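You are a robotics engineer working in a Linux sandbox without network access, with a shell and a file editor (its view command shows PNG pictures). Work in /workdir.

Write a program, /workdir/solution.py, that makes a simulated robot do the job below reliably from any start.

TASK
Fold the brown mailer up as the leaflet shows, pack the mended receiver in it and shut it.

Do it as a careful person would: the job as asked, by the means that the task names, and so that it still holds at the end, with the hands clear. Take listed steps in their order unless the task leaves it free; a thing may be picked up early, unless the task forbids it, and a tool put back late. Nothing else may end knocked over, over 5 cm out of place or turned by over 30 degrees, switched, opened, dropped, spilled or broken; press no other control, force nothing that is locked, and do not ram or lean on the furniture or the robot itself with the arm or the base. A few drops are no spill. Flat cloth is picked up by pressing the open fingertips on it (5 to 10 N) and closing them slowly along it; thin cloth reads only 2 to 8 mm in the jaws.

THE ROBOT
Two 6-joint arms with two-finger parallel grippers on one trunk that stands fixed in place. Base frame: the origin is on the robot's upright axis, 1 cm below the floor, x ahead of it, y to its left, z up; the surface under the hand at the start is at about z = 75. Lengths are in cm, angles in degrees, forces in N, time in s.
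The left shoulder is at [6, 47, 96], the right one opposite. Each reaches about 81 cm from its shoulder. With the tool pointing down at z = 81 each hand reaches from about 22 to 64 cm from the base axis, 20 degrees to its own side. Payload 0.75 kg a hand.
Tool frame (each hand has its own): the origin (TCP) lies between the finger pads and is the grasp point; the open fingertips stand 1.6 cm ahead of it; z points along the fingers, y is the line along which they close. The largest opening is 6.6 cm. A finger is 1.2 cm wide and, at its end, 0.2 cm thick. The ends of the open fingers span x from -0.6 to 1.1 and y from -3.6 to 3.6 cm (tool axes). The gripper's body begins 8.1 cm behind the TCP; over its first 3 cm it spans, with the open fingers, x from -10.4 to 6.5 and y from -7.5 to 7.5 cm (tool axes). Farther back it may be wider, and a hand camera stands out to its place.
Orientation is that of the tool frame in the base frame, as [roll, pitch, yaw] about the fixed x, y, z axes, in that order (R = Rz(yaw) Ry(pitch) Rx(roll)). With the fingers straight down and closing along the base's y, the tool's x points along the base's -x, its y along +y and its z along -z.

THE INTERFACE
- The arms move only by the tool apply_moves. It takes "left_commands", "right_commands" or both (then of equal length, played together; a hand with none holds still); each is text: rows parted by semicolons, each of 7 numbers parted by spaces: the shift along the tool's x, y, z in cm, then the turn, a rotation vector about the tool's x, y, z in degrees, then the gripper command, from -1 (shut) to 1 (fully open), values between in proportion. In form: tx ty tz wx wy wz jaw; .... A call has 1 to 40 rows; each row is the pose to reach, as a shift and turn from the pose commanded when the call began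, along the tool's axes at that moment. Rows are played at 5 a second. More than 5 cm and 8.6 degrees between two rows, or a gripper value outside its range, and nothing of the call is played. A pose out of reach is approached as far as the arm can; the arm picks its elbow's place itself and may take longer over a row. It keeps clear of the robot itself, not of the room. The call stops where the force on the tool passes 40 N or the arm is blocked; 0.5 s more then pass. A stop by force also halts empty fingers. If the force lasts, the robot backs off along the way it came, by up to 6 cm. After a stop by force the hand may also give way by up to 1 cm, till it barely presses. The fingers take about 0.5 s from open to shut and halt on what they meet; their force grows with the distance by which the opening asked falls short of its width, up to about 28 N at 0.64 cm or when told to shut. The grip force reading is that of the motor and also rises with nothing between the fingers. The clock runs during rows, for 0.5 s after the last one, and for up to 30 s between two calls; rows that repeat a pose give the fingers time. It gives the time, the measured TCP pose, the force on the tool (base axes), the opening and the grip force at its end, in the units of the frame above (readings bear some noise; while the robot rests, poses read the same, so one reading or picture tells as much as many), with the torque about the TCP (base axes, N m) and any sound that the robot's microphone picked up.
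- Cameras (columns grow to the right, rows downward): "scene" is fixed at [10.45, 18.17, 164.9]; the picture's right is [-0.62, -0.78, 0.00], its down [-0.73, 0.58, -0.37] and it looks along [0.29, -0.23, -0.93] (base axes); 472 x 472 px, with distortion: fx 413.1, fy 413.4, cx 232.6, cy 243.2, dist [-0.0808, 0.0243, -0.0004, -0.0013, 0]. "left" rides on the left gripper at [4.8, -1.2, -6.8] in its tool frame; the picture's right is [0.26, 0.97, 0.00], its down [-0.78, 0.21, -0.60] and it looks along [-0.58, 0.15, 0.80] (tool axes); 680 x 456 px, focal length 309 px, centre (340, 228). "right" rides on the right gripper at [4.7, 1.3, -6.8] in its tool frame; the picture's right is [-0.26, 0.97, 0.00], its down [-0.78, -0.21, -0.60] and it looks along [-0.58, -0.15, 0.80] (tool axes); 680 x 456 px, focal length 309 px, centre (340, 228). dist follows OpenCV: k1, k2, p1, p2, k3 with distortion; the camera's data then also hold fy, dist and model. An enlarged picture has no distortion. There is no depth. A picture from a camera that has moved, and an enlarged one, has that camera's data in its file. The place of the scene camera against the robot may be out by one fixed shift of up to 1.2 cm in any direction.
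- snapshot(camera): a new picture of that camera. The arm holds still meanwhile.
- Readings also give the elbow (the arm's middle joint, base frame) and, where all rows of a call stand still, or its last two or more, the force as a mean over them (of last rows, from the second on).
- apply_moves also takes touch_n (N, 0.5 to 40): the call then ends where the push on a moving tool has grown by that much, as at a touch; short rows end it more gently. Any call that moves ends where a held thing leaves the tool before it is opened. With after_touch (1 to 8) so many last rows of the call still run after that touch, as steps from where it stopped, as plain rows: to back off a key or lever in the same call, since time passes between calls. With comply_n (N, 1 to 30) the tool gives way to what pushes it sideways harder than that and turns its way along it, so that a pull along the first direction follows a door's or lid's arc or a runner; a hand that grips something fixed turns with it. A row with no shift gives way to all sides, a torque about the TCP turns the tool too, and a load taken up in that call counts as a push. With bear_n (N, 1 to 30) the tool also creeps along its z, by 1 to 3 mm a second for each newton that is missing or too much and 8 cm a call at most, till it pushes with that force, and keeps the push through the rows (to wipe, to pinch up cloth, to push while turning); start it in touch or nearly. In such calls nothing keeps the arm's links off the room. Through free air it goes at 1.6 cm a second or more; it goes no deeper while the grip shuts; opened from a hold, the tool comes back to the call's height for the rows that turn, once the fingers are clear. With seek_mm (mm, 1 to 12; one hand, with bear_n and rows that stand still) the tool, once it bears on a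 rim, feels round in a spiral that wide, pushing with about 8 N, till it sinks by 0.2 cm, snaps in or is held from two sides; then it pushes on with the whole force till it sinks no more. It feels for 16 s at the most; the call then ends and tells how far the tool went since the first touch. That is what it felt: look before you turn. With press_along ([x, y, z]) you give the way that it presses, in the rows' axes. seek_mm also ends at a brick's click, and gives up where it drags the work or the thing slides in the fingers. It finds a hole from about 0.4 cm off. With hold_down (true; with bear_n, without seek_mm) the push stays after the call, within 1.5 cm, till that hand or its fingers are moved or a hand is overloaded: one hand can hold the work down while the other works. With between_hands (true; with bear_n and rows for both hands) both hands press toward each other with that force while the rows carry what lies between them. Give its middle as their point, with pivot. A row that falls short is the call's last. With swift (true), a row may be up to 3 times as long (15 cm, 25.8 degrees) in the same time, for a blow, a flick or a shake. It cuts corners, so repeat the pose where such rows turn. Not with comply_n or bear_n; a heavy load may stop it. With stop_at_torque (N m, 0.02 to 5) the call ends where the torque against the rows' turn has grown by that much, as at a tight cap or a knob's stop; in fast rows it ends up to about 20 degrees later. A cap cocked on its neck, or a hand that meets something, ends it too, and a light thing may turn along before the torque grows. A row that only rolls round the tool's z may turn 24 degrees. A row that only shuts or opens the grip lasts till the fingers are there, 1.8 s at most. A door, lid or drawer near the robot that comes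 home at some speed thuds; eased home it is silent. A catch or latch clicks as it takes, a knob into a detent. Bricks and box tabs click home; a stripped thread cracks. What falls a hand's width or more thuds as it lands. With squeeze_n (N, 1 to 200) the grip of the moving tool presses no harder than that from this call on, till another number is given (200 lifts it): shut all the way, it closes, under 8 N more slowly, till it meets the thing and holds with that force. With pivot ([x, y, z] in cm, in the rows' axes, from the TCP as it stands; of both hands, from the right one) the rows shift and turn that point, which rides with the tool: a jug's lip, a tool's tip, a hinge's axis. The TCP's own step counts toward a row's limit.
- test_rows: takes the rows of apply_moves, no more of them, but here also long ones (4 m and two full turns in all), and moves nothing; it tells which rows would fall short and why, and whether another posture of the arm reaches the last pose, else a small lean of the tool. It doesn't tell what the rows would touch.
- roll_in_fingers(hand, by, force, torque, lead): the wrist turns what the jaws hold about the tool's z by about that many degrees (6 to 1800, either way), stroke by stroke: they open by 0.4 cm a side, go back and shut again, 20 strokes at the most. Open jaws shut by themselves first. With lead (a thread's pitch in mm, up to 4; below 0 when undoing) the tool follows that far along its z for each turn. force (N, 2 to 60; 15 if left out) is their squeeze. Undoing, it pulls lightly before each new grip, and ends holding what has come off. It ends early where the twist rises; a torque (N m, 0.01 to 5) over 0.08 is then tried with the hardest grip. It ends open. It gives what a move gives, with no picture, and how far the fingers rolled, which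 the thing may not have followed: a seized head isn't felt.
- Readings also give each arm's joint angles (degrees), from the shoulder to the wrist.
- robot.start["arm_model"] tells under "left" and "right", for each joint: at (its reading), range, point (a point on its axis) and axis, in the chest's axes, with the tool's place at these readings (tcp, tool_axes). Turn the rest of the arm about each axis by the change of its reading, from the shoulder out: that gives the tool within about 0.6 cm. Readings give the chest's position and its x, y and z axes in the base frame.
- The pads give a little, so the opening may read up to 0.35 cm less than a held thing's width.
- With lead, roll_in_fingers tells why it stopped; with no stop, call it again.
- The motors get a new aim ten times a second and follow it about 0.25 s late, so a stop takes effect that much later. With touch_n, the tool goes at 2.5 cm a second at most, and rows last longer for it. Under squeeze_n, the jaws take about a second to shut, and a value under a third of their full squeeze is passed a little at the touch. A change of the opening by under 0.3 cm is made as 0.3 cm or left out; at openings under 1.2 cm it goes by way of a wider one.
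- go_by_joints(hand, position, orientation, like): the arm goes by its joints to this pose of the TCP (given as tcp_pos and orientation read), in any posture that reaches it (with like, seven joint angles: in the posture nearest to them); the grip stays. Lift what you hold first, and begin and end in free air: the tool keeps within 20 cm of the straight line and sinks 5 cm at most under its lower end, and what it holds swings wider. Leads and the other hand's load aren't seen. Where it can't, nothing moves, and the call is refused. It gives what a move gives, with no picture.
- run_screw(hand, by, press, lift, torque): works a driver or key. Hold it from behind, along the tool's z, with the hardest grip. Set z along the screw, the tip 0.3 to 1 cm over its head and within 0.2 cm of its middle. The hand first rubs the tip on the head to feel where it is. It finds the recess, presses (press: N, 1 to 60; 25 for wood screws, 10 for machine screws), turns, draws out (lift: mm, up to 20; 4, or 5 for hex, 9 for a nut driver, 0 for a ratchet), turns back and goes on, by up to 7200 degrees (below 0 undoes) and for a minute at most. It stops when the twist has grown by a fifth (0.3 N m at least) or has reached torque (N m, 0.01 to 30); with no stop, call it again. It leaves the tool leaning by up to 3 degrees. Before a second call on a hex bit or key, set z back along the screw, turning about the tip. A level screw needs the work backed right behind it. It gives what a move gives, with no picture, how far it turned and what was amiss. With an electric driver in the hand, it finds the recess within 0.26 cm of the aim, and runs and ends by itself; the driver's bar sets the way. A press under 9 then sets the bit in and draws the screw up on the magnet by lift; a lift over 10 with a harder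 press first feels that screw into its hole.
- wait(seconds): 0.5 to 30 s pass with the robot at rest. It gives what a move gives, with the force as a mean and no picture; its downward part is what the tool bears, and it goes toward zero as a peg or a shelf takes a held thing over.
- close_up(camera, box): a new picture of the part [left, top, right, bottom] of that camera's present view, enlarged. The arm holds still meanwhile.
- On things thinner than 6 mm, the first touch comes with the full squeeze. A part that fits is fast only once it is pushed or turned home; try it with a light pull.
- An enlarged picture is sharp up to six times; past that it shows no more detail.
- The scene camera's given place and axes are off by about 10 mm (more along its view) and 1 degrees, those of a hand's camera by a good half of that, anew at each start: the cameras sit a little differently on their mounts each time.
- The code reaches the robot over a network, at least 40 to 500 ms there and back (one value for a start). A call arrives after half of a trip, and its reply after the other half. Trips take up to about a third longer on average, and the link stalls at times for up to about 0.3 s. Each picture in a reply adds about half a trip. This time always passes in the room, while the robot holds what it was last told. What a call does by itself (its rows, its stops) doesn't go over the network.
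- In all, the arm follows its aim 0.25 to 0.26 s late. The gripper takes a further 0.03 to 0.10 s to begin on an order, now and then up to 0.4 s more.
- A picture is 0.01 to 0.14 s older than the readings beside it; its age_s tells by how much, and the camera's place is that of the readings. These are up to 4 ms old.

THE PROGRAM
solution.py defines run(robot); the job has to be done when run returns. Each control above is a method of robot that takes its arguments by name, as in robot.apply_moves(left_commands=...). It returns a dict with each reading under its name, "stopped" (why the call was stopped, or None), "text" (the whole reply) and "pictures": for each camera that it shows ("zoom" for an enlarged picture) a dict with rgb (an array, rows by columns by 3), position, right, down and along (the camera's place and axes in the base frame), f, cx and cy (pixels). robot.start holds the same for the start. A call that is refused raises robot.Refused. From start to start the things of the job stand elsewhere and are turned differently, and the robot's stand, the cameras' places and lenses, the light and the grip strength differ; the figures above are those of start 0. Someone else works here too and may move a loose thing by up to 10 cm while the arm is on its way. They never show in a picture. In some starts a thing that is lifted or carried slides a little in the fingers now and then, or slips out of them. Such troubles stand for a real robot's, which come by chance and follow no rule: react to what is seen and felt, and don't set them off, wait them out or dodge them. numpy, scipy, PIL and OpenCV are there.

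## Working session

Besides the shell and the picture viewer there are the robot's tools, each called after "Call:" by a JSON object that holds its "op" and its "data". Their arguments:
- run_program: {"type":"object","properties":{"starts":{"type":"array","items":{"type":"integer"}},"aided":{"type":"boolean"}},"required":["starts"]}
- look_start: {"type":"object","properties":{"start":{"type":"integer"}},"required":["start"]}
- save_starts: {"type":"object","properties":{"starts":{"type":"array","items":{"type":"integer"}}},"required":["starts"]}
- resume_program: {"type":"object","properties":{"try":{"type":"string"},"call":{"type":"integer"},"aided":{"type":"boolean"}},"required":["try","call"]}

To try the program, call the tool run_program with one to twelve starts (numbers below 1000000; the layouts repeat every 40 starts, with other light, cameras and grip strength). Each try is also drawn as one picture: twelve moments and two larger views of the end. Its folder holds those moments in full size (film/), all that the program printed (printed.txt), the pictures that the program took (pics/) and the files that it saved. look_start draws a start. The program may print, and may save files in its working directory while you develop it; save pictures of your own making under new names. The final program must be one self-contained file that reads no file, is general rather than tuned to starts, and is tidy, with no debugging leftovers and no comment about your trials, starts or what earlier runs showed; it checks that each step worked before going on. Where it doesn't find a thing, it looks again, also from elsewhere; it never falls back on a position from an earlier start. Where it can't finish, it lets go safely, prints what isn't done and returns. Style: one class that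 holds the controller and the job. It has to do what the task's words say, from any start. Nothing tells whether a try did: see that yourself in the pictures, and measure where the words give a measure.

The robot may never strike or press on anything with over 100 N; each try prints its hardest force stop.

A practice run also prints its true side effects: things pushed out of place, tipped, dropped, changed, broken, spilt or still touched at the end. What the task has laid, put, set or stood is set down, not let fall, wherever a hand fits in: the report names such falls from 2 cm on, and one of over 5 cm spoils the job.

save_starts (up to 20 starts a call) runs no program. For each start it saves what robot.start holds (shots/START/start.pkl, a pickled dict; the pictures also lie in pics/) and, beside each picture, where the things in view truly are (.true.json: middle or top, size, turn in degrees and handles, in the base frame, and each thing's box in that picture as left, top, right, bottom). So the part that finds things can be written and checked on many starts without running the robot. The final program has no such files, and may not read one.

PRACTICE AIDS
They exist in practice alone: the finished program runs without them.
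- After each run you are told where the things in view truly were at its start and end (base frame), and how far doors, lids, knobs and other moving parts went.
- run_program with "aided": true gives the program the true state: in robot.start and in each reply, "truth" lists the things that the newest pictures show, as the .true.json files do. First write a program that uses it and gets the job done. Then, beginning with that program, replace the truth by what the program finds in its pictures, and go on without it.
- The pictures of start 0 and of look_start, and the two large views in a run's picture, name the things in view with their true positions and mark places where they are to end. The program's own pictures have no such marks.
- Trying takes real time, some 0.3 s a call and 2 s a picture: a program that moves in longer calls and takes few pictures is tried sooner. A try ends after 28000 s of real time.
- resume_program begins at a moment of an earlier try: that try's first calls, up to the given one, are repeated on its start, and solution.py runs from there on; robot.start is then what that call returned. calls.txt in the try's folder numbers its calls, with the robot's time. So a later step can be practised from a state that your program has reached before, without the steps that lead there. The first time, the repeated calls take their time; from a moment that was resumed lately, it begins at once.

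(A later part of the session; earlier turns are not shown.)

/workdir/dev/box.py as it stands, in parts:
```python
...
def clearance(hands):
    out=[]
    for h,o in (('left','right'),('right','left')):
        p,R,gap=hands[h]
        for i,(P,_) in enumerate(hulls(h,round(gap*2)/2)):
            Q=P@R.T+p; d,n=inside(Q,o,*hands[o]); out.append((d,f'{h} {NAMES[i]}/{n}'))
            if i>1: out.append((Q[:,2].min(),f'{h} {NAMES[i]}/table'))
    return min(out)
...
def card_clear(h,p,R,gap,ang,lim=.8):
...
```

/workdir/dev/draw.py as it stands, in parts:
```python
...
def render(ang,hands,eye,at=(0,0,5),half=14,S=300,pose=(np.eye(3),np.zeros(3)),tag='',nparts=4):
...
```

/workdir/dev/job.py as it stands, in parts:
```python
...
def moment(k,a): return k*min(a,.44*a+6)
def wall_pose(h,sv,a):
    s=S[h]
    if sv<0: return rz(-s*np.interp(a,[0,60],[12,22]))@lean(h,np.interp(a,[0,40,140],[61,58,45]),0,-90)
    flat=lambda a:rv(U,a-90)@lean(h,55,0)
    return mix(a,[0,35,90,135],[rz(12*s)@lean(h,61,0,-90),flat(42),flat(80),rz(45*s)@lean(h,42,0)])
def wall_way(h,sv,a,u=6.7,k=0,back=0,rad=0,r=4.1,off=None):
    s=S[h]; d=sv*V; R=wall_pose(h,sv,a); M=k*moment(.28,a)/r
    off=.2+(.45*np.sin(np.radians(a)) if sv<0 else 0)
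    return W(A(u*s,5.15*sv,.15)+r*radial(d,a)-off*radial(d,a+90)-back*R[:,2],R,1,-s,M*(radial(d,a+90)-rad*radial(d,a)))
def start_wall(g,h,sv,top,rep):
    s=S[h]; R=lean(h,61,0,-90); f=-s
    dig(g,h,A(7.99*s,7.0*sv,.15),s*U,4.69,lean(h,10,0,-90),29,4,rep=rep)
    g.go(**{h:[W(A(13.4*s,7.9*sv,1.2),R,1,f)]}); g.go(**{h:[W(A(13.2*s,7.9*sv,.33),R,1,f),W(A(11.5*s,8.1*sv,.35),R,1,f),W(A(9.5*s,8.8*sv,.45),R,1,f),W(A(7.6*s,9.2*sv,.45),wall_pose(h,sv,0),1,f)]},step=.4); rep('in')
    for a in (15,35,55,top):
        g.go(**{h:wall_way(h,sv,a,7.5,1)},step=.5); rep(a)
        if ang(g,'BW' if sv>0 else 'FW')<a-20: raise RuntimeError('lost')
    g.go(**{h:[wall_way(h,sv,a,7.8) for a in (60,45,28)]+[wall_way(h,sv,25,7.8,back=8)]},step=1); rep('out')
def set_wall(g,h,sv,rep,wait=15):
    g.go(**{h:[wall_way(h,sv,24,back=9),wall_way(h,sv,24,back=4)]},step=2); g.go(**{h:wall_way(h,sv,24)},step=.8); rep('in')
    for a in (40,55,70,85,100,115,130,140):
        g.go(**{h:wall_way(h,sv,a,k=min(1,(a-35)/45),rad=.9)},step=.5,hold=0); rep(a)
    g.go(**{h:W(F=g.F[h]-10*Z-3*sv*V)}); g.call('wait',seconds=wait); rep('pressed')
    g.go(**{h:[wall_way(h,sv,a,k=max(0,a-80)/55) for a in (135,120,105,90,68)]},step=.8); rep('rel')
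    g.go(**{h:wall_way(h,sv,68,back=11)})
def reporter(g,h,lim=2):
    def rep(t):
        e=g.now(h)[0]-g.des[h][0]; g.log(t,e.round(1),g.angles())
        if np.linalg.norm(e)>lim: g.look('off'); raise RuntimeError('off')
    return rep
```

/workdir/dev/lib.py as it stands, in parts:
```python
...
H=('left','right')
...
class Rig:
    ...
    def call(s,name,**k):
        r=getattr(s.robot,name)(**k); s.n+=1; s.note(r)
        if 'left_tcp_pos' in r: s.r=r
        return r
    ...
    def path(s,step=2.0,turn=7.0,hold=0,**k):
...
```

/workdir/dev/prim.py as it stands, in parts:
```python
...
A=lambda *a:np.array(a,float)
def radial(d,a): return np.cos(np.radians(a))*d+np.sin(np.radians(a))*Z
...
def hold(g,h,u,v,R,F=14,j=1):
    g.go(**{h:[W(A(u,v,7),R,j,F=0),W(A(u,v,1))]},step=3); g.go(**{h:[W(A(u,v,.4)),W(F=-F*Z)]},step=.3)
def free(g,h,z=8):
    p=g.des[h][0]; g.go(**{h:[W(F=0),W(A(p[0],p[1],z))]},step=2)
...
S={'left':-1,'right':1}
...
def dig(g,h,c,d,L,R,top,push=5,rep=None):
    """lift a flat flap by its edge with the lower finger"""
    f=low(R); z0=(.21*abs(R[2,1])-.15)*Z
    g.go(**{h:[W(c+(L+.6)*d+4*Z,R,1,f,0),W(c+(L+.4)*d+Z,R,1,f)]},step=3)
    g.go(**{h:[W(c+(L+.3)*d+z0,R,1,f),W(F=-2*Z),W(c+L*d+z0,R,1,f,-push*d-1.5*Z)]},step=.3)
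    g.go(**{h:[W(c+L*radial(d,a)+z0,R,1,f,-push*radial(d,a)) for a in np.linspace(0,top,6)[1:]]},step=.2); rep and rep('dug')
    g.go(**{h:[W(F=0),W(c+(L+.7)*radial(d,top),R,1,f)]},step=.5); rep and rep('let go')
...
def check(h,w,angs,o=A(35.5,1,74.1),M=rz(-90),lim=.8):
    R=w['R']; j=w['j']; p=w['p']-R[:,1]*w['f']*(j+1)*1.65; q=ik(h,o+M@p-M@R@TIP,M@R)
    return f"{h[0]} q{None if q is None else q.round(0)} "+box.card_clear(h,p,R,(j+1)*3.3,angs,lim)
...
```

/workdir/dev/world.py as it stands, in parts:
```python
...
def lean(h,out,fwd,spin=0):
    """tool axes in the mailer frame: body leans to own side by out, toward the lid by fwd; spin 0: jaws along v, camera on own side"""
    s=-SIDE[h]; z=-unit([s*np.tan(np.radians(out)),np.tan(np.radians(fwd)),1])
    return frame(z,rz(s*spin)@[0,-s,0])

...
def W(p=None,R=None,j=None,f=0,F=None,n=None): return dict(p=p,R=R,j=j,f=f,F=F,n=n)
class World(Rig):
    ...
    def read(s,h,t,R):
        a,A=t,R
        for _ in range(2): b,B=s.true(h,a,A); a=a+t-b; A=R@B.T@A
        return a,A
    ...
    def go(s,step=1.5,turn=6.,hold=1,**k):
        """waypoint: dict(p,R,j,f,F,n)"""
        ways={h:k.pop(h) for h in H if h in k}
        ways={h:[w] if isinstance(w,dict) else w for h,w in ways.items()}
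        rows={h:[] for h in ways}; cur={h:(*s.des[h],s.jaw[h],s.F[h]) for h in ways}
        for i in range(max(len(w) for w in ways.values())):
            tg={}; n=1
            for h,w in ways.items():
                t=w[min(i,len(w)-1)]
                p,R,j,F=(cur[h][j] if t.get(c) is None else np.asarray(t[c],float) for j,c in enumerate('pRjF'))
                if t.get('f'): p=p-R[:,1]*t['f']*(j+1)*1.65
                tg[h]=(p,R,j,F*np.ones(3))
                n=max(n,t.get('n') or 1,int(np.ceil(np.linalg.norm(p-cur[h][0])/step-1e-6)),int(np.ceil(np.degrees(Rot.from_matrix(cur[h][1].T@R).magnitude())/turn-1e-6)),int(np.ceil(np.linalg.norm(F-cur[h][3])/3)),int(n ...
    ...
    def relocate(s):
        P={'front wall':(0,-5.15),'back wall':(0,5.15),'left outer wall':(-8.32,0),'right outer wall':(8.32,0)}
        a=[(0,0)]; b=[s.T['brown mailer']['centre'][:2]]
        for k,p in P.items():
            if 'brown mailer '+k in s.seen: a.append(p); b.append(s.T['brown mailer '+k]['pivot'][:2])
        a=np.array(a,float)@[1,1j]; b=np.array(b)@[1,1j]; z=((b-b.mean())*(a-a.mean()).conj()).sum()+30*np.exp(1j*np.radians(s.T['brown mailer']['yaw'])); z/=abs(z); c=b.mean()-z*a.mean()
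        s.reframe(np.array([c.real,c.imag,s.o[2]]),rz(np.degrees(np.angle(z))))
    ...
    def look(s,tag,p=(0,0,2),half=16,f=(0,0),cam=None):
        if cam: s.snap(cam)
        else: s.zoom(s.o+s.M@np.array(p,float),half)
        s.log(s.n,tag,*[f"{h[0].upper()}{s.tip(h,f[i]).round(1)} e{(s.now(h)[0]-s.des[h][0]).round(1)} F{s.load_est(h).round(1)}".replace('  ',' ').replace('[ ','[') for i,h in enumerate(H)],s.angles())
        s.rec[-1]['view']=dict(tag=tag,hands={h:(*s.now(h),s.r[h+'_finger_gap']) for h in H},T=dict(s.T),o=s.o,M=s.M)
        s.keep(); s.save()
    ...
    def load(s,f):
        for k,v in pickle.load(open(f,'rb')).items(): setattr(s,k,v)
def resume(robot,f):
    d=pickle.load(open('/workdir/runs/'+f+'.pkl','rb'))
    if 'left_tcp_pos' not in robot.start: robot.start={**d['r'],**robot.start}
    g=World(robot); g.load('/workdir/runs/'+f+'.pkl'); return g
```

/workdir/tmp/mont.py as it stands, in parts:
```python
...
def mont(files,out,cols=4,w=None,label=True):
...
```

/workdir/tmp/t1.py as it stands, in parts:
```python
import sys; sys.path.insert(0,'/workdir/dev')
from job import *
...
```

```bash
cd /workdir && cat > solution.py <<'E'
import sys; sys.path.insert(0,'/workdir/dev')
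from job import *
@guarded
def run(robot):
    g=resume(robot,'020_start21/state10'); h='left'; o='right'; rep=reporter(g,h)
    g.go(left=W(A(-20,0,14))); g.look('start'); g.relocate()
    hold(g,o,2,0,lean('right',30,0),14,.2)
    start_wall(g,h,-1,72,rep); g.go(left=W(A(-19,0,8))); g.look('FW A'); g.relocate()
    start_wall(g,h,1,80,rep); g.look('BW A'); g.relocate()
    free(g,o); hold(g,o,15,0,lean('right',35,0),15)
    g.go(left=W(A(-19,0,8))); g.look('side'); g.relocate()
    set_wall(g,h,-1,rep,10); g.go(left=W(A(-19,0,10))); g.look('FW B'); g.relocate()
    set_wall(g,h,1,rep,10); g.look('BW B'); g.relocate()
E
```

```text
(no output)
```

Call:
{"op": "resume_program", "data": {"try": "020_start21", "call": 10, "aided": true}}

```text
start 21: the program ran to its end; ended at 54 s after 14 calls; force stops 0; side effects: post box is still touched; post box left front ear is still touched; picture: runs/044_start21/film.png
truly, at the start (base frame, cm): brown mailer middle [37.2, 6.4, 74.3], turned -95.0 degrees; mended receiver middle [53.9, -18.9, 75.3], turned -1.0 degrees; brown mailer inside top [37.6, 6.4, 74.4], turned -95.0 degrees; brown mailer left front ear middle [30.4, 17.2, 74.3], turned to -0.0 degrees (shut 90.0, open 0.0); brown mailer left outer wall middle [38.1, 17.4, 74.3], turned to -0.0 degrees (shut 90.0, open 0.0); brown mailer front wall middle [29.4, 7.1, 74.3], turned to 0.0 degrees (shut 90.0, open 0.0); brown mailer left wall top middle [38.4, 20.3, 74.3], turned to -0.0 degrees (shut 90.0, open 0.0); brown mailer left inner wall middle [38.6, 23.2, 74.3], turned to -0.0 degrees (shut 90.0, open 0.0); brown mailer left back ear middle [45.7, 15.9, 74.3], turned to 0.0 degrees (shut 90.0, open 0.0); brown mailer back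 wall middle [45.0, 5.7, 74.3], turned to -0.0 degrees (shut 90.0, open 0.0); brown mailer right front ear middle [28.7, -3.1, 74.3], turned to -0.0 degrees (shut 90.0, open 0.0); brown mailer right outer wall middle [36.3, -4.6, 74.3], turned to -0.0 degrees (shut 90.0, open 0.0); brown mailer right inner wall middle [35.8, -10.4, 74.3], turned to -0.0 degrees (shut 90.0, open 0.0); brown mailer right wall top middle [36.0, -7.5, 74.3], turned to -0.0 degrees (shut 90.0, open 0.0); brown mailer left lid wing middle [53.4, 14.2, 74.3], turned to 0.0 degrees (shut 90.0, open 0.0); brown mailer right back ear middle [44.0, -4.4, 74.3], turned to 0.0 degrees (shut 90.0, open 0.0)
truly, at the end (base frame, cm): brown mailer middle [35.9, 0.7, 74.3], turned -90.0 degrees; mended receiver middle [53.9, -18.9, 75.3], turned -1.0 degrees; brown mailer inside top [36.3, 0.7, 74.5], turned -90.0 degrees; brown mailer left front ear middle [29.6, 10.1, 77.2], turned to 52.1 degrees (shut 90.0, open 0.0); brown mailer front wall middle [28.5, 0.7, 75.7], turned to 32.6 degrees (shut 90.0, open 0.0); brown mailer back wall middle [43.7, 0.7, 74.3], turned to 0.0 degrees (shut 90.0, open 0.0); brown mailer right outer wall middle [35.8, -10.3, 74.3], turned to 0.3 degrees (shut 90.0, open 0.0); brown mailer left outer wall middle [35.9, 11.7, 74.3], turned to 0.0 degrees (shut 90.0, open 0.0); brown mailer right front ear middle [28.6, -9.5, 75.6], turned to 0.0 degrees (shut 90.0, open 0.0); brown mailer left wall top middle [35.9, 14.7, 74.4], turned to 0.3 degrees (shut 90.0, open 0.0); brown mailer right wall top middle [35.8, -13.3, 74.3], turned to 0.6 degrees (shut 90.0, open 0.0); brown mailer left inner wall middle [35.9, 17.6, 74.4], turned to -0.0 degrees (shut 90.0, open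 0.0); brown mailer right inner wall middle [35.8, -16.2, 74.3], turned to -0.0 degrees (shut 90.0, open 0.0); brown mailer left back ear middle [43.6, 10.9, 74.3], turned to 0.0 degrees (shut 90.0, open 0.0); brown mailer lid middle [51.3, 0.7, 74.3], turned to -0.0 degrees (shut 90.0, open 0.0); brown mailer right lid wing middle [51.4, -8.5, 74.3], turned to 0.2 degrees (shut 90.0, open 0.0)
truly, parts that move: brown mailer left front ear turns from 90 (shut) to 0 (open) degrees: -0 at the start, -0 to 52.1 on the way, 52.1 at the end; brown mailer left outer wall turns from 90 (shut) to 0 (open) degrees: -0 at the start, -0 to -0 on the way, 0 at the end; brown mailer front wall turns from 90 (shut) to 0 (open) degrees: 0 at the start, 0 to 32.6 on the way, 32.6 at the end; brown mailer left wall top turns from 90 (shut) to 0 (open) degrees: -0 at the start, -0 to 0.3 on the way, 0.3 at the end; brown mailer left inner wall turns from 90 (shut) to 0 (open) degrees: -0 at the start, -0 to -0 on the way, -0 at the end; brown mailer left back ear turns from 90 (shut) to 0 (open) degrees: 0 at the start, 0 to 0 on the way, 0 at the end; brown mailer back wall turns from 90 (shut) to 0 (open) degrees: -0 at the start, -0 to -0 on the way, 0 at the end; brown mailer right front ear turns from 90 (shut) to 0 (open) degrees: -0 at the start, -0 to -0 on the way, 0 at the end
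ABORT RuntimeError('lost') ['run:110', 'run:8', 'start_wall:18']
```

```bash
cd /workdir && ./show 3 400
```

```text
runs/044_start21
13 start L[-20.1 -0.1 13.9] e[-0.1 -0.1 -0.1] F[0.3 -0.1 -7.6] R[11.8 -0.1 7.4] e[-0.1 -0.  0.1] F[0.8 -0.4 1.3]  | [35.8, 0.7, 74.3] -90.0 t0
dug [ 0.1 -0.2 -0. ] lfe=29 | [35.8, 0.7, 74.3] -90.0 t0
let go [-0.  -0.1 -0. ] lfe=9 | [35.8, 0.7, 74.3] -90.0 t0
in [-0.5  0.2 -0.4] FW=4 lfe=25 | [35.8, 0.7, 74.3] -90.0 t0
15 [-0.5  0.3 -0.5] FW=8 lfe=29 | [35.8, 0.7, 74.3] -90.0 t0
35 [-0.6  0.1 -0.8] FW=20 lfe=37 | [35.8, 0.7, 74.3] -90.0 t0
55 [-0.6 -0.2 -1. ] FW=33 lfe=52 | [35.9, 0.7, 74.3] -90.0 t0
ABORT RuntimeError('lost') ['run:110', 'run:8', 'start_wall:18']
```

View /workdir/runs/044_start21/film.png

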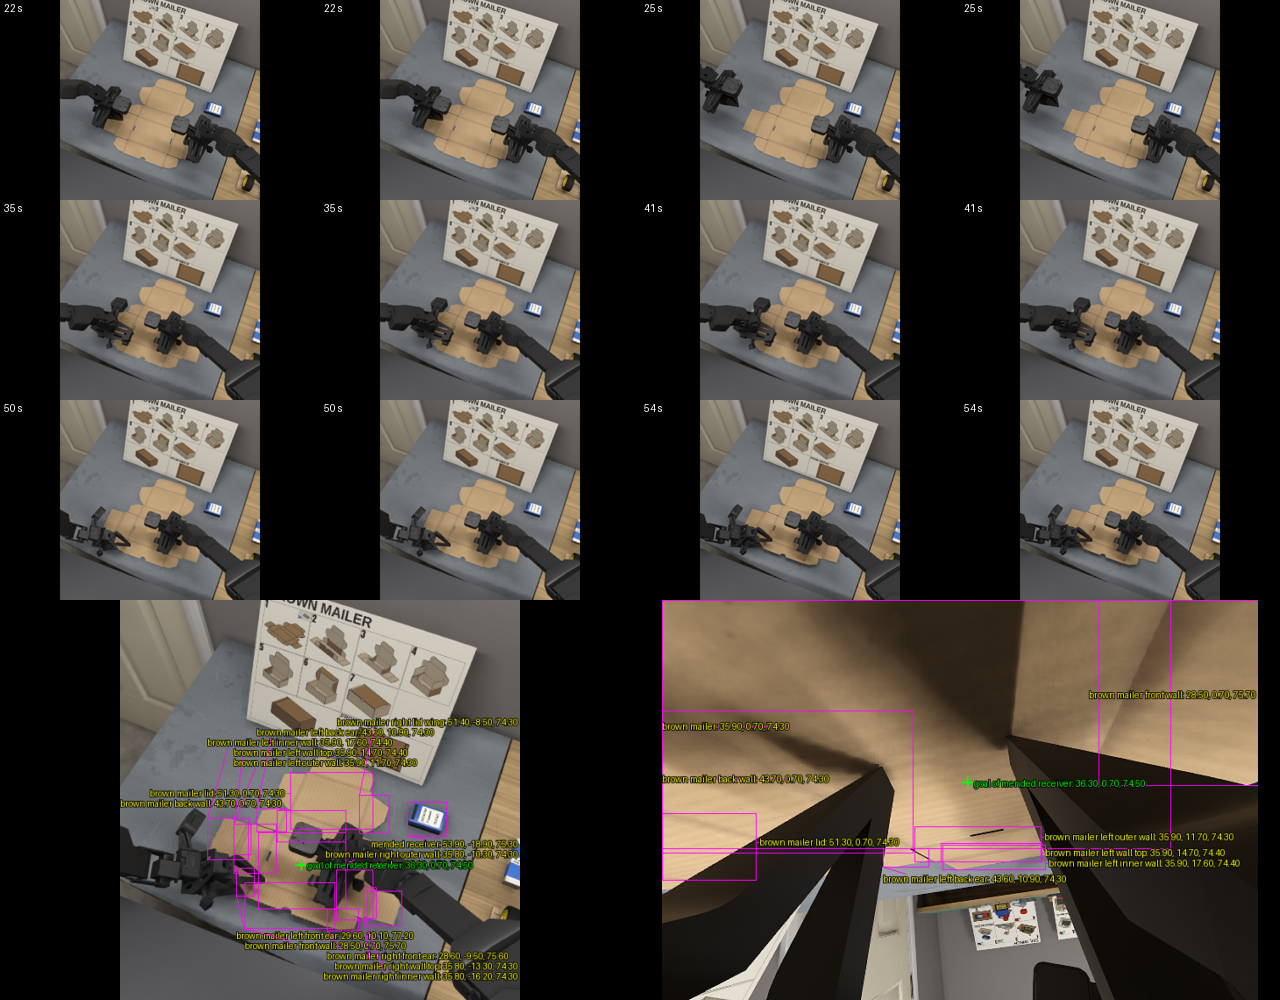

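```bash
cd /workdir && ls runs/044_start21/film; cat > tmp/t1.py <<'E'
import sys; sys.path.insert(0,'/workdir/dev')
from job import *
from draw import *
d=pickle.load(open('runs/044_start21/state13.pkl','rb'))
im=cv2.imread(sorted(glob.glob('runs/044_start21/film/*'))[11]); print(im.shape)
w=wall_way('left',-1,55,7.5,1); R=w['R']; p=w['p']-R[:,1]*3.3+A(-.6,-.2,-1)
print(w['F'],box.card_clear('left',p,R,6.6,{'FW':33,'lfe':52}))
ims=[render({'FW':33,'lfe':52},{'left':(p,R,6.6)},e,at=(-10,-7,4),half=9,S=400) for e in ((0,-1,.1),(0,0,1),(1,0,.1))]
H_,W_=im.shape[:2]
mont(ims+[cv2.resize(im[H_//3:H_*5//6+40,:W_//2+40],(400,400))],'tmp/b.png',4)
E
python3 tmp/t1.py; tail -5 runs/044_start21/calls.txt | cut -c1-300
```

```text
00_22s.png
01_22s.png
02_25s.png
03_25s.png
04_35s.png
05_35s.png
06_41s.png
07_41s.png
08_50s.png
09_50s.png
10_54s.png
11_54s.png
(400, 640, 3)
[0.   1.69 1.18] FW/f+@0.0:-0.08 lfe/f+@0.0:-0.08
20 45.3 s apply_moves
21 49.9 s apply_moves
22 50.9 s apply_moves
23 52.3 s apply_moves
24 53.7 s apply_moves
```

View /workdir/tmp/b.png

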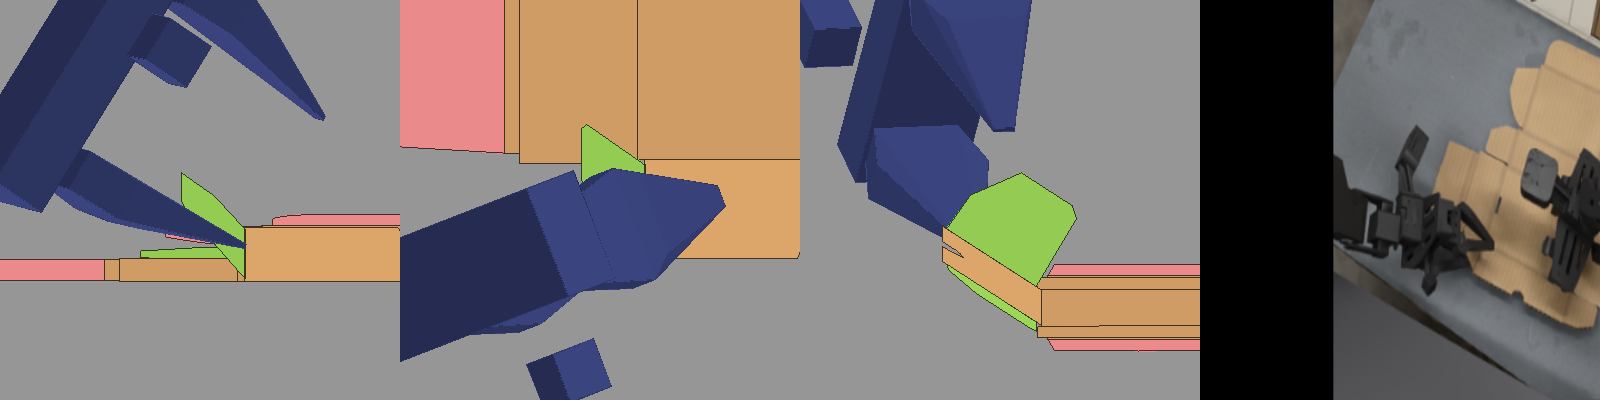

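```bash
cd /workdir && python3 - <<'E'
s=open('dev/job.py').read()
a=s.index('def start_wall'); b=s.index('def reporter')
s=s[:a]+'''def crack_wall(g,h,sv,rep):
    s=S[h]; R=lean(h,61,0,-90); f=-s
    dig(g,h,A(7.99*s,7.0*sv,.15),s*U,4.69,lean(h,10,0,-90),31,4); rep('dug')
    g.go(**{h:[W(A(13.4*s,7.9*sv,1.2),R,1,f)]}); g.go(**{h:[W(A(13.2*s,7.9*sv,.4),R,1,f),W(A(11.5*s,8.1*sv,.4),R,1,f),W(A(9.5*s,8.8*sv,.5),R,1,f),W(A(7.8*s,9.2*sv,.6),wall_pose(h,sv,0),1,f)]},step=.4); rep('in')
    g.go(**{h:[wall_way(h,sv,a,7.6,1) for a in (15,35,58)]},step=.5); rep('lifted')
    g.go(**{h:[wall_way(h,sv,a,u) for a,u in ((40,8.2),(20,8.6),(8,8.8))]},step=.6); rep('down')
    g.go(**{h:wall_way(h,sv,8,7.2)},step=.4); rep('under')
def lift_wall(g,h,sv,angles,rep):
    for a in angles:
        g.go(**{h:wall_way(h,sv,a,np.interp(a,[8,30],[7.2,6.9]),k=min(1,a/60),rad=np.interp(a,[50,90],[0,.9]))},step=.5,hold=0); rep(a)
def press_wall(g,h,sv,rep,wait):
    g.go(**{h:W(F=g.F[h]-10*Z-3*sv*V)}); g.call('wait',seconds=wait); rep('pressed')
    g.go(**{h:[wall_way(h,sv,a,k=max(0,a-80)/55) for a in (135,120,105,90,68)]},step=.8); rep('rel')
    g.go(**{h:wall_way(h,sv,68,back=11)})
def set_wall(g,h,sv,rep):
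    g.go(**{h:[wall_way(h,sv,24,back=9),wall_way(h,sv,24,back=4)]},step=2); g.go(**{h:wall_way(h,sv,24)},step=.8); rep('in')
    for a in (40,55,70,85,100,115,130,140):
        g.go(**{h:wall_way(h,sv,a,k=min(1,(a-35)/45),rad=.9)},step=.5,hold=0); rep(a)
'''+s[b:]
open('dev/job.py','w').write(s)
E
cat > solution.py <<'E'
import sys; sys.path.insert(0,'/workdir/dev')
from job import *
@guarded
def run(robot):
    g=resume(robot,'020_start21/state10'); h='left'; o='right'; rep=reporter(g,h)
    g.go(left=W(A(-20,0,14))); g.look('start'); g.relocate()
    hold(g,o,2,4.8,lean('right',30,0),14,1)
    crack_wall(g,h,-1,rep); lift_wall(g,h,-1,(30,50,70,90,110,125,140),rep); g.look('140'); press_wall(g,h,-1,rep,10)
    g.go(left=W(A(-19,0,10))); free(g,o); g.look('FW'); g.relocate()
    hold(g,o,2,-.8,rz(-20)@lean('right',30,0),14,0)
    crack_wall(g,h,1,rep); lift_wall(g,h,1,(30,50,70,82),rep)
    g.go(**{h:[wall_way(h,1,a,7) for a in (60,45,28)]+[wall_way(h,1,25,7,back=8)]},step=1); rep('out')
    free(g,o); hold(g,o,15,0,lean('right',35,0),15)
    g.look('side'); g.relocate()
    set_wall(g,h,1,rep); press_wall(g,h,1,rep,10); g.look('BW B'); g.relocate()
E
```

```text
(no output)
```

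Call:
{"op": "resume_program", "data": {"try": "020_start21", "call": 10, "aided": true}}

```text
start 21: the program ran to its end; ended at 77 s after 25 calls; force stops 0; side effects: post box is still touched; post box left front ear is still touched; post box back is still touched; picture: runs/045_start21/film.png
truly, at the start (base frame, cm): brown mailer middle [37.2, 6.4, 74.3], turned -95.0 degrees; mended receiver middle [53.9, -18.9, 75.3], turned -1.0 degrees; brown mailer inside top [37.6, 6.4, 74.4], turned -95.0 degrees; brown mailer left front ear middle [30.4, 17.2, 74.3], turned to -0.0 degrees (shut 90.0, open 0.0); brown mailer left outer wall middle [38.1, 17.4, 74.3], turned to -0.0 degrees (shut 90.0, open 0.0); brown mailer front wall middle [29.4, 7.1, 74.3], turned to 0.0 degrees (shut 90.0, open 0.0); brown mailer left wall top middle [38.4, 20.3, 74.3], turned to -0.0 degrees (shut 90.0, open 0.0); brown mailer left inner wall middle [38.6, 23.2, 74.3], turned to -0.0 degrees (shut 90.0, open 0.0); brown mailer left back ear middle [45.7, 15.9, 74.3], turned to 0.0 degrees (shut 90.0, open 0.0); brown mailer back wall middle [45.0, 5.7, 74.3], turned to -0.0 degrees (shut 90.0, open 0.0); brown mailer right front ear middle [28.7, -3.1, 74.3], turned to -0.0 degrees (shut 90.0, open 0.0); brown mailer right outer wall middle [36.3, -4.6, 74.3], turned to -0.0 degrees (shut 90.0, open 0.0); brown mailer right inner wall middle [35.8, -10.4, 74.3], turned to -0.0 degrees (shut 90.0, open 0.0); brown mailer right wall top middle [36.0, -7.5, 74.3], turned to -0.0 degrees (shut 90.0, open 0.0); brown mailer left lid wing middle [53.4, 14.2, 74.3], turned to 0.0 degrees (shut 90.0, open 0.0); brown mailer right back ear middle [44.0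, -4.4, 74.3], turned to 0.0 degrees (shut 90.0, open 0.0)
truly, at the end (base frame, cm): brown mailer middle [37.5, 0.5, 74.3], turned -95.0 degrees; mended receiver middle [53.9, -18.9, 75.3], turned -1.0 degrees; brown mailer inside top [37.9, 0.5, 74.4], turned -95.0 degrees; brown mailer left front ear middle [33.1, 10.7, 77.2], turned to 40.1 degrees (shut 90.0, open 0.0); brown mailer back wall middle [45.3, -0.3, 74.3], turned to -0.0 degrees (shut 90.0, open 0.0); brown mailer left outer wall middle [38.6, 11.4, 74.3], turned to 0.0 degrees (shut 90.0, open 0.0); brown mailer left wall top middle [38.9, 14.4, 74.3], turned to 0.3 degrees (shut 90.0, open 0.0); brown mailer right back ear middle [44.2, -10.4, 74.3], turned to 0.1 degrees (shut 90.0, open 0.0); brown mailer front wall middle [30.9, 1.1, 76.4], turned to 55.1 degrees (shut 90.0, open 0.0); brown mailer right outer wall middle [36.5, -10.5, 74.3], turned to 0.4 degrees (shut 90.0, open 0.0); brown mailer left inner wall middle [39.2, 17.3, 74.3], turned to -0.0 degrees (shut 90.0, open 0.0); brown mailer lid middle [52.9, -1.0, 74.3], turned to 0.1 degrees (shut 90.0, open 0.0); brown mailer left back ear middle [46.1, 9.9, 74.3], turned to 0.1 degrees (shut 90.0, open 0.0); brown mailer right wall top middle [36.2, -13.4, 74.3], turned to 0.6 degrees (shut 90.0, open 0.0); brown mailer right lid wing middle [52.1, -10.1, 74.3], turned to 0.0 degrees (shut 90.0, open 0.0); brown mailer right front ear middle [30.0, -9.0, 76.3], turned to 0.0 degrees (shut 90.0, open 0.0)
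truly, parts that move: brown mailer left front ear turns from 90 (shut) to 0 (open) degrees: -0 at the start, -0 to 40.8 on the way, 40.1 at the end; brown mailer left outer wall turns from 90 (shut) to 0 (open) degrees: -0 at the start, -0 to 0.4 on the way, 0 at the end; brown mailer front wall turns from 90 (shut) to 0 (open) degrees: 0 at the start, 0 to 97 on the way, 55.1 at the end; brown mailer left wall top turns from 90 (shut) to 0 (open) degrees: -0 at the start, -0 to 0.3 on the way, 0.3 at the end; brown mailer left inner wall turns from 90 (shut) to 0 (open) degrees: -0 at the start, -0 to -0 on the way, -0 at the end; brown mailer left back ear turns from 90 (shut) to 0 (open) degrees: 0 at the start, 0 to 0.1 on the way, 0.1 at the end; brown mailer back wall turns from 90 (shut) to 0 (open) degrees: -0 at the start, -0 to 3.9 on the way, -0 at the end; brown mailer right front ear turns from 90 (shut) to 0 (open) degrees: -0 at the start, -0 to -0 on the way, 0 at the end
ABORT RuntimeError('off') ['run:110', 'run:8', 'press_wall:23', 'rep:33']
```

```bash
cd /workdir && ./show 3 400
```

```text
runs/045_start21
13 start L[-20.1 -0.1 13.9] e[-0.1 -0.1 -0.1] F[0.3 -0.1 -7.6] R[11.8 -0.1 7.4] e[-0.1 -0.  0.1] F[0.8 -0.4 1.3]  | [35.8, 0.7, 74.3] -90.0 t0
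dug [ 0. -0.  0.] lfe=10 | [35.9, 0.8, 74.3] -90.0 t0
in [-0.5  0.3 -0.3] FW=4 lfe=29 | [35.8, 0.8, 74.3] -90.0 t0
lifted [-0.7 -0.4 -1.2] FW=19 BW=4 lfe=41 | [36.0, 0.8, 74.6] -91.0 t4
down [-0.  0.  0.] FW=7 lfe=22 | [35.9, 0.7, 74.3] -90.0 t0
under [-0.5  0.1 -0.3] FW=8 lfe=28 | [35.9, 0.7, 74.3] -90.0 t0
30 [-0.6  0.  -0.8] FW=19 lfe=30 | [35.9, 0.7, 74.4] -90.0 t1
50 [-0.8 -0.2 -1. ] FW=28 BW=3 lfe=30 | [36.0, 0.8, 74.5] -91.0 t3
70 [-0.9 -0.1 -1.1] FW=47 BW=3 lfe=25 | [36.3, 0.8, 74.5] -92.0 t3
90 [-0.8 -0.2 -1.1] FW=73 BW=2 lfe=22 | [36.3, 0.8, 74.4] -92.0 t2
110 [-0.8 -0.4 -1.2] FW=97 lfe=21 | [36.3, 0.7, 74.3] -92.0 t0
125 [-0.7 -0.6 -1.1] FW=97 lfe=21 | [37.0, 0.5, 74.3] -93.0 t0
140 [-0.5 -1.3 -1.2] FW=97 lfe=21 | [37.3, 0.3, 74.3] -94.0 t0
32 140 L[-5.2 -2.7 4.3] e[-0.5 -1.3 -1.2] F[10.6  8.8 -10.7] R[2.7 6.1 0.5] e[0.7 1.3 0.1] F[-2.9 -0. -17.2] FW=97 lfe=21 | [37.3, 0.3, 74.3] -94.0 t0
pressed [-2.5  0.5 -2.6] FW=55 lfe=40 | [37.5, 0.5, 74.3] -95.0 t0
35 off L[-7.2 -0.9 2.9] e[-2.5 0.5 -2.6] F[14.3 11. -17.8] R[2.7 6.2 0.5] e[0.7 1.4 0.1] F[-3.  -0. -18.8] FW=55 lfe=40 | [37.5, 0.5, 74.3] -95.0 t0
ABORT RuntimeError('off') ['run:110', 'run:8', 'press_wall:23', 'rep:33']
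```

View /workdir/tmp/a.png

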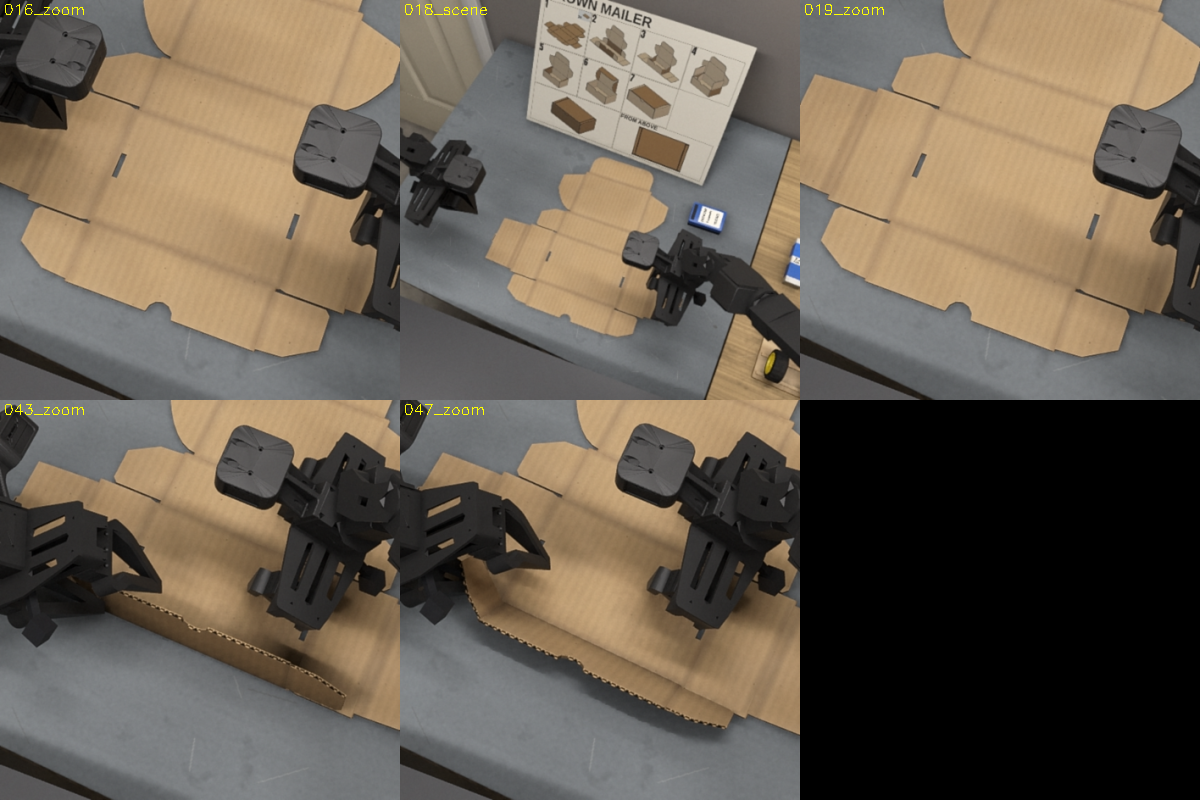

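```bash
cd /workdir && cut -c1-200 runs/038_start21/log.txt; grep -n "" runs/037_start21/log.txt | cut -c1-200 | tail -12; cat runs/045_start21/printed.txt | head; ls runs/045_start21
```

```text
13 start L[-20.1 -0.1 13.9] e[-0.1 -0.1 -0.1] F[-0.9 -1.1 -4.9] R[18. 6. 10.] e[-0. 0. 0.] F[0.4 -0.5 -2.4] RT=1 | [35.8, 0.7, 74.3] -90.0 t0
dug [-0.2  0.2  0. ] rbe=27 RT=1 | [35.9, 0.7, 74.3] -89.0 t0
let go [-0.  -0.   0.1] rbe=8 RT=1 | [35.9, 0.7, 74.3] -89.0 t0
low [0.1 0.  0. ] rbe=8 RT=1 | [35.9, 0.7, 74.3] -89.0 t0
in [ 0.1 -0.   0. ] rbe=9 RT=1 | [35.9, 0.7, 74.3] -89.0 t0
in [ 0.5 -0.1 -0.3] BW=2 rbe=22 RT=1 | [35.9, 0.7, 74.3] -89.0 t0
15 [ 0.5  0.1 -0.4] BW=8 rbe=29 RT=1 | [35.9, 0.7, 74.3] -89.0 t0
25 [ 0.7  0.2 -0.6] BW=15 rbe=34 RT=1 | [35.9, 0.7, 74.3] -89.0 t0
40 [ 0.8  0.2 -0.6] BW=30 rbe=34 RT=1 | [35.9, 0.7, 74.3] -89.0 t0
55 [ 0.9  0.3 -0.5] BW=46 rbe=28 RT=1 | [35.9, 0.7, 74.3] -89.0 t0
70 [ 1.   0.4 -0.5] BW=61 rbe=24 RT=1 | [35.9, 0.7, 74.3] -89.0 t0
85 [ 1.   0.5 -0.3] BW=77 rbe=22 RT=1 | [35.9, 0.7, 74.3] -89.0 t0
95 [ 1.   0.4 -0.3] BW=88 rbe=21 RT=1 | [35.9, 0.7, 74.3] -89.0 t0
31 up L[-1.8 -1.3 0.5] e[0.2 -0.1 0.1] F[2.7  2. -19.2] R[9. 2.3 4. ] e[1.  0.4 -0.3] F[-3.4 -3.2 -4.7] BW=88 rbe=21 RT=1 | [35.9, 0.7, 74.3] -89.0 t0
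out [-0.  -0.1 -0.1] BW=39 rbe=16 RT=1 rw=1 | [35.9, 0.7, 74.3] -89.0 t0
35 A L[-1.8 -1.3 8.1] e[0.2 -0.1 0.1] F[-1.9 -0.8 1.9] R[17.9 7.  9.1] e[-0.1 -0.  0.1] F[1. -1.1 -1.2] BW=39 rbe=16 RT=1 rw=1 | [36.0, 0.6, 74.3] -89.0 t0
1:13 start L[-20.1 -0.1 13.9] e[-0.1 -0.1 -0.1] F[-0.9 -1.1 -4.9] R[18. 6. 10.] e[-0. 0. 0.] F[0.4 -0.5 -2.4] RT=1 | [35.8, 0.7, 74.3] -90.0 t0
2:dug [-0.1  0.1 -0.2] rbe=24 RT=1 | [35.8, 0.7, 74.3] -90.0 t0
3:let go [ 0. -0.  0.] rbe=6 RT=1 | [35.8, 0.7, 74.3] -90.0 t0
4:low [-0.  0.  0.] rbe=6 RT=1 | [35.8, 0.7, 74.3] -90.0 t0
5:in [0.2 0.  0. ] rbe=9 RT=1 | [35.8, 0.7, 74.3] -90.0 t0
6:in [ 0.5 -0.  -0.3] BW=3 rbe=22 RT=1 | [35.8, 0.7, 74.3] -90.0 t0
7:15 [ 0.5  0.2 -0.5] BW=9 rbe=23 RT=1 | [35.8, 0.7, 74.3] -90.0 t0
8:25 [ 0.7  0.3 -0.7] BW=15 rbe=27 RT=1 | [35.8, 0.7, 74.3] -90.0 t0
9:40 [ 1.   0.4 -0.8] BW=27 rbe=31 RT=1 | [35.8, 0.7, 74.3] -90.0 t0
10:55 [ 1.2  0.8 -0.8] BW=39 rbe=28 RT=1 | [35.8, 0.7, 74.3] -90.0 t0
11:28 off L[-1.7 -1.3 0.5] e[0.3 -0.1 0.1] F[2.2  1.8 -19.2] R[8.2 5.4 3.5] e[1.2 0.8 -0.8] F[-4.2 0.9 0.4] BW=39 rbe=28 RT=1 | [35.8, 0.7, 74.3] -90.0 t0
ABORT RuntimeError('off') ['run:110', 'run:8', 'press_wall:23', 'rep:33']
calls.txt
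film
film.png
log.txt
pics
printed.txt
rec.pkl
solution.py
state13.pkl
state32.pkl
state35.pkl
```

```bash
cd /workdir && cat >> dev/job.py <<'E'
def flap_way(c,d,a,r,off,R,f,j=1,push=0,tang=0):
    return W(c+r*radial(d,a)-off*radial(d,a+90),R,j,f,-push*radial(d,a)+tang*radial(d,a+90))
def plant(g,h,c,d,L,R,push,rep,j=1):
    """set the outer finger's inner face against the edge of a flat flap"""
    f=np.sign(R[:,1]@d); z0=(.21*abs(R[2,1])+.49*abs(R[2,0])-.15)*Z
    g.go(**{h:[W(c+(L+.6)*d+4*Z,R,j,f,0),W(c+(L+.4)*d+Z,R,j,f)]},step=3)
    g.go(**{h:[W(c+(L+.3)*d+z0,R,j,f),W(F=-2*Z),W(c+L*d+z0,R,j,f,-push*d-1.5*Z)]},step=.3); rep('planted')
    return f,z0
def front_wall(g,h,rep):
    s=S[h]; c=A(3*s,-5.15,.15); d=-V; R=lean(h,22,-10)
    f,z0=plant(g,h,c,d,5.3,R,5,rep)
    for a in (10,25,40,55):
        g.go(**{h:flap_way(c+z0*(1-a/55),d,a,5.3,.15*a/55,R,f,1,5,moment(.28,a)/5.3)},step=.25,hold=0); rep(a)
    for a,r in ((70,4.8),(85,4.3),(100,4.2),(120,4.2),(140,4.2)):
        g.go(**{h:flap_way(c,d,a,r,.2,R,f,1,2,moment(.28,a)/r)},step=.4,hold=0); rep(a)
    g.go(**{h:W(F=g.F[h]-10*Z)}); g.call('wait',seconds=10); rep('pressed'); g.look('pressed')
    g.go(**{h:[flap_way(c,d,a,4.2,.2,R,f,1,0,max(0,a-78)*.28/4.2) for a in (135,120,105,90,70)]},step=.8); rep('rel')
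    g.go(**{h:W(g.des[h][0]+5*Z)})
E
cat > tmp/t1.py <<'E'
import sys; sys.path.insert(0,'/workdir/dev')
from job import *
h='left'; R=lean(h,22,-10); f=np.sign(R[:,1]@-V)
for a,r in ((0,5.3),(55,5.3),(85,4.3),(140,4.2)):
    w=flap_way(A(-3,-5.15,.15),-V,a,r,.15,R,f)
    print(a,check(h,w,{'FW':a},lim=.3),box.clearance({'left':(w['p']-R[:,1]*f*3.3,R,6.6),'right':(A(4,2.8,.3),lean('right',42,0),3.6)}))
print(check('right',W(A(4,2.8,.6),lean('right',42,0),.1),{'FW':140},lim=3))
E
python3 tmp/t1.py
cat > solution.py <<'E'
import sys; sys.path.insert(0,'/workdir/dev')
from job import *
@guarded
def run(robot):
    g=resume(robot,'020_start21/state10'); h='left'; o='right'; rep=reporter(g,h)
    g.go(left=W(A(-20,0,14))); g.look('start'); g.relocate()
    hold(g,o,4,2.8,lean('right',42,0),14,.1)
    front_wall(g,h,rep)
    g.go(left=W(A(-19,0,10))); free(g,o); g.look('FW'); g.relocate()
E
```

```text
0 l q[ 62.  33. 109.   7.  15. -33.] table/f-@0:-0.22 FW/f-@-0.0:-0.14 (np.float64(2.529053127553492), 'right cam/table')
55 l q[ 59.  28. 106.   8.  22. -36.] FW/f-@-0.1:-0.05 (np.float64(2.529053127553492), 'right cam/table')
85 l q[ 56.  30. 102.  10.  25. -40.] FW/f-@-0.0:0.0 (np.float64(2.529053127553492), 'right cam/table')
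140 l q[ 52.  35.  97.  13.  26. -47.] FW/f-@-0.1:-0.06 (np.float64(1.7214279208040644), 'right dummy/dummy')
r q[  43.   43.   97.   76.   31. -112.] FW/f+@4.9:-0.22 rfe/f+@5.2:-0.15 base/f+@-0.1:-0.0 base/f-@-0.1:-0.0 BW/f-@0.0:0.2 table/f+@0:0.27 table/f-@0:0.27 RI/cam@6.8:1.85 rbe/f-@2.3:1.85 RT/cam@6.6:1.89 rfe/cam@6.5:1.93 RO/f+@2.6:2.03 RO/f-@2.6:2.03 RO/cam@6.1:2.34 rfe/rail@6.8:2.73 table/cam@0:2.83
```

Call:
{"op": "resume_program", "data": {"try": "020_start21", "call": 10, "aided": true}}

```text
start 21: the program ran to its end; ended at 37 s after 9 calls; force stops 0; side effects: post box is still touched; picture: runs/046_start21/film.png
truly, at the start (base frame, cm): brown mailer middle [37.2, 6.4, 74.3], turned -95.0 degrees; mended receiver middle [53.9, -18.9, 75.3], turned -1.0 degrees; brown mailer inside top [37.6, 6.4, 74.4], turned -95.0 degrees; brown mailer left front ear middle [30.4, 17.2, 74.3], turned to -0.0 degrees (shut 90.0, open 0.0); brown mailer left outer wall middle [38.1, 17.4, 74.3], turned to -0.0 degrees (shut 90.0, open 0.0); brown mailer front wall middle [29.4, 7.1, 74.3], turned to 0.0 degrees (shut 90.0, open 0.0); brown mailer left wall top middle [38.4, 20.3, 74.3], turned to -0.0 degrees (shut 90.0, open 0.0); brown mailer left inner wall middle [38.6, 23.2, 74.3], turned to -0.0 degrees (shut 90.0, open 0.0); brown mailer left back ear middle [45.7, 15.9, 74.3], turned to 0.0 degrees (shut 90.0, open 0.0); brown mailer back wall middle [45.0, 5.7, 74.3], turned to -0.0 degrees (shut 90.0, open 0.0); brown mailer right front ear middle [28.7, -3.1, 74.3], turned to -0.0 degrees (shut 90.0, open 0.0); brown mailer right outer wall middle [36.3, -4.6, 74.3], turned to -0.0 degrees (shut 90.0, open 0.0);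 brown mailer right inner wall middle [35.8, -10.4, 74.3], turned to -0.0 degrees (shut 90.0, open 0.0); brown mailer right wall top middle [36.0, -7.5, 74.3], turned to -0.0 degrees (shut 90.0, open 0.0); brown mailer left lid wing middle [53.4, 14.2, 74.3], turned to 0.0 degrees (shut 90.0, open 0.0); brown mailer right back ear middle [44.0, -4.4, 74.3], turned to 0.0 degrees (shut 90.0, open 0.0)
truly, at the end (base frame, cm): brown mailer middle [36.6, 1.0, 74.3], turned -94.0 degrees; mended receiver middle [53.9, -18.9, 75.3], turned -1.0 degrees; brown mailer inside top [37.0, 0.9, 74.4], turned -94.0 degrees; brown mailer front wall middle [28.8, 1.6, 74.3], turned to -0.0 degrees (shut 90.0, open 0.0); brown mailer right outer wall middle [35.7, -10.0, 74.3], turned to 0.0 degrees (shut 90.0, open 0.0); brown mailer back wall middle [44.4, 0.4, 74.3], turned to 0.0 degrees (shut 90.0, open 0.0); brown mailer left front ear middle [29.7, 11.8, 74.3], turned to 0.0 degrees (shut 90.0, open 0.0); brown mailer right back ear middle [43.4, -9.8, 74.3], turned to 0.1 degrees (shut 90.0, open 0.0); brown mailer left outer wall middle [37.4, 11.9, 74.3], turned to 0.1 degrees (shut 90.0, open 0.0); brown mailer right wall top middle [35.5, -13.0, 74.3], turned to 0.6 degrees (shut 90.0, open 0.0); brown mailer left wall top middle [37.7, 14.9, 74.3], turned to 0.3 degrees (shut 90.0, open 0.0); brown mailer right front ear middle [28.2, -8.6, 74.3], turned to 0.0 degrees (shut 90.0, open 0.0); brown mailer right inner wall middle [35.3, -15.9, 74.3], turned to -0.0 degrees (shut 90.0, open 0.0); brown mailer right lid wing middle [51.3, -9.3, 74.3], turned to 0.0 degrees (shut 90.0, open 0.0); brown mailer lid middle [52.0, -0.2, 74.3], turned to -0.0 degrees (shut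 90.0, open 0.0); brown mailer left inner wall middle [37.9, 17.8, 74.3], turned to -0.0 degrees (shut 90.0, open 0.0)
truly, parts that move: brown mailer left front ear turns from 90 (shut) to 0 (open) degrees: -0 at the start, -0 to -0 on the way, 0 at the end; brown mailer left outer wall turns from 90 (shut) to 0 (open) degrees: -0 at the start, -0 to 0.1 on the way, 0.1 at the end; brown mailer front wall turns from 90 (shut) to 0 (open) degrees: 0 at the start, 0 to 0.1 on the way, -0 at the end; brown mailer left wall top turns from 90 (shut) to 0 (open) degrees: -0 at the start, -0 to 0.3 on the way, 0.3 at the end; brown mailer left inner wall turns from 90 (shut) to 0 (open) degrees: -0 at the start, -0 to -0 on the way, -0 at the end; brown mailer left back ear turns from 90 (shut) to 0 (open) degrees: 0 at the start, 0 to 0 on the way, 0 at the end; brown mailer back wall turns from 90 (shut) to 0 (open) degrees: -0 at the start, -0 to -0 on the way, 0 at the end; brown mailer right front ear turns from 90 (shut) to 0 (open) degrees: -0 at the start, -0 to -0 on the way, 0 at the end
ABORT RuntimeError('off') ['run:110', 'run:8', 'front_wall:47', 'rep:33']
```

```bash
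cd /workdir && ./show 3 400
```

```text
runs/046_start21
13 start L[-20.1 -0.1 13.8] e[-0.1 -0.1 -0.2] F[-1.1 -1.2 -2.8] R[11.8 -0.1 7.4] e[-0.1 -0.  0.1] F[0.8 -0.4 1.3]  | [35.8, 0.7, 74.3] -90.0 t0
planted [-0.1  0.8  0. ]  | [36.5, 1.0, 74.3] -94.0 t0
10 [-0.9  2.7  0.3]  | [36.6, 1.0, 74.3] -94.0 t0
19 off L[-4.1 -4.4 1.9] e[-0.9 2.7 0.3] F[1.2 -0. -1.7] R[3.8 3.3 0.7] e[-0.2 0.5 0.3] F[8.6 -6.4 -14.6]  | [36.6, 1.0, 74.3] -94.0 t0
ABORT RuntimeError('off') ['run:110', 'run:8', 'front_wall:47', 'rep:33']
```

```bash
cd /workdir && python3 - <<'E'
s=open('dev/world.py').read()
s=s.replace("""        rows={h:[] for h in ways}; cur={h:(*s.des[h]""","""        if len(ways)==1:
            (h,w),=ways.items(); o=H[h=='left']
            if s.F[o][2]<-5 and getattr(s,'brace',1): ways[o]=[W(F=None if t['F'] is None else np.r_[-.8*(t['F']*np.ones(3))[:2],s.F[o][2]]) for t in w]
        rows={h:[] for h in ways}; cur={h:(*s.des[h]""")
open('dev/world.py','w').write(s)
s=open('dev/job.py').read()
s=s.replace("plant(g,h,c,d,5.3,R,5,rep)","plant(g,h,c,d,5.3,R,3,rep)").replace("R,f,1,5,moment","R,f,1,3,moment").replace("c=A(3*s,-5.15","c=A(2*s,-5.15")
open('dev/job.py','w').write(s)
E
sed -i 's/hold(g,o,4,2.8,lean(.right.,42,0),14,.1)/hold(g,o,4,3.2,lean("right",45,0),14,0)/' solution.py
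```

```text
(no output)
```

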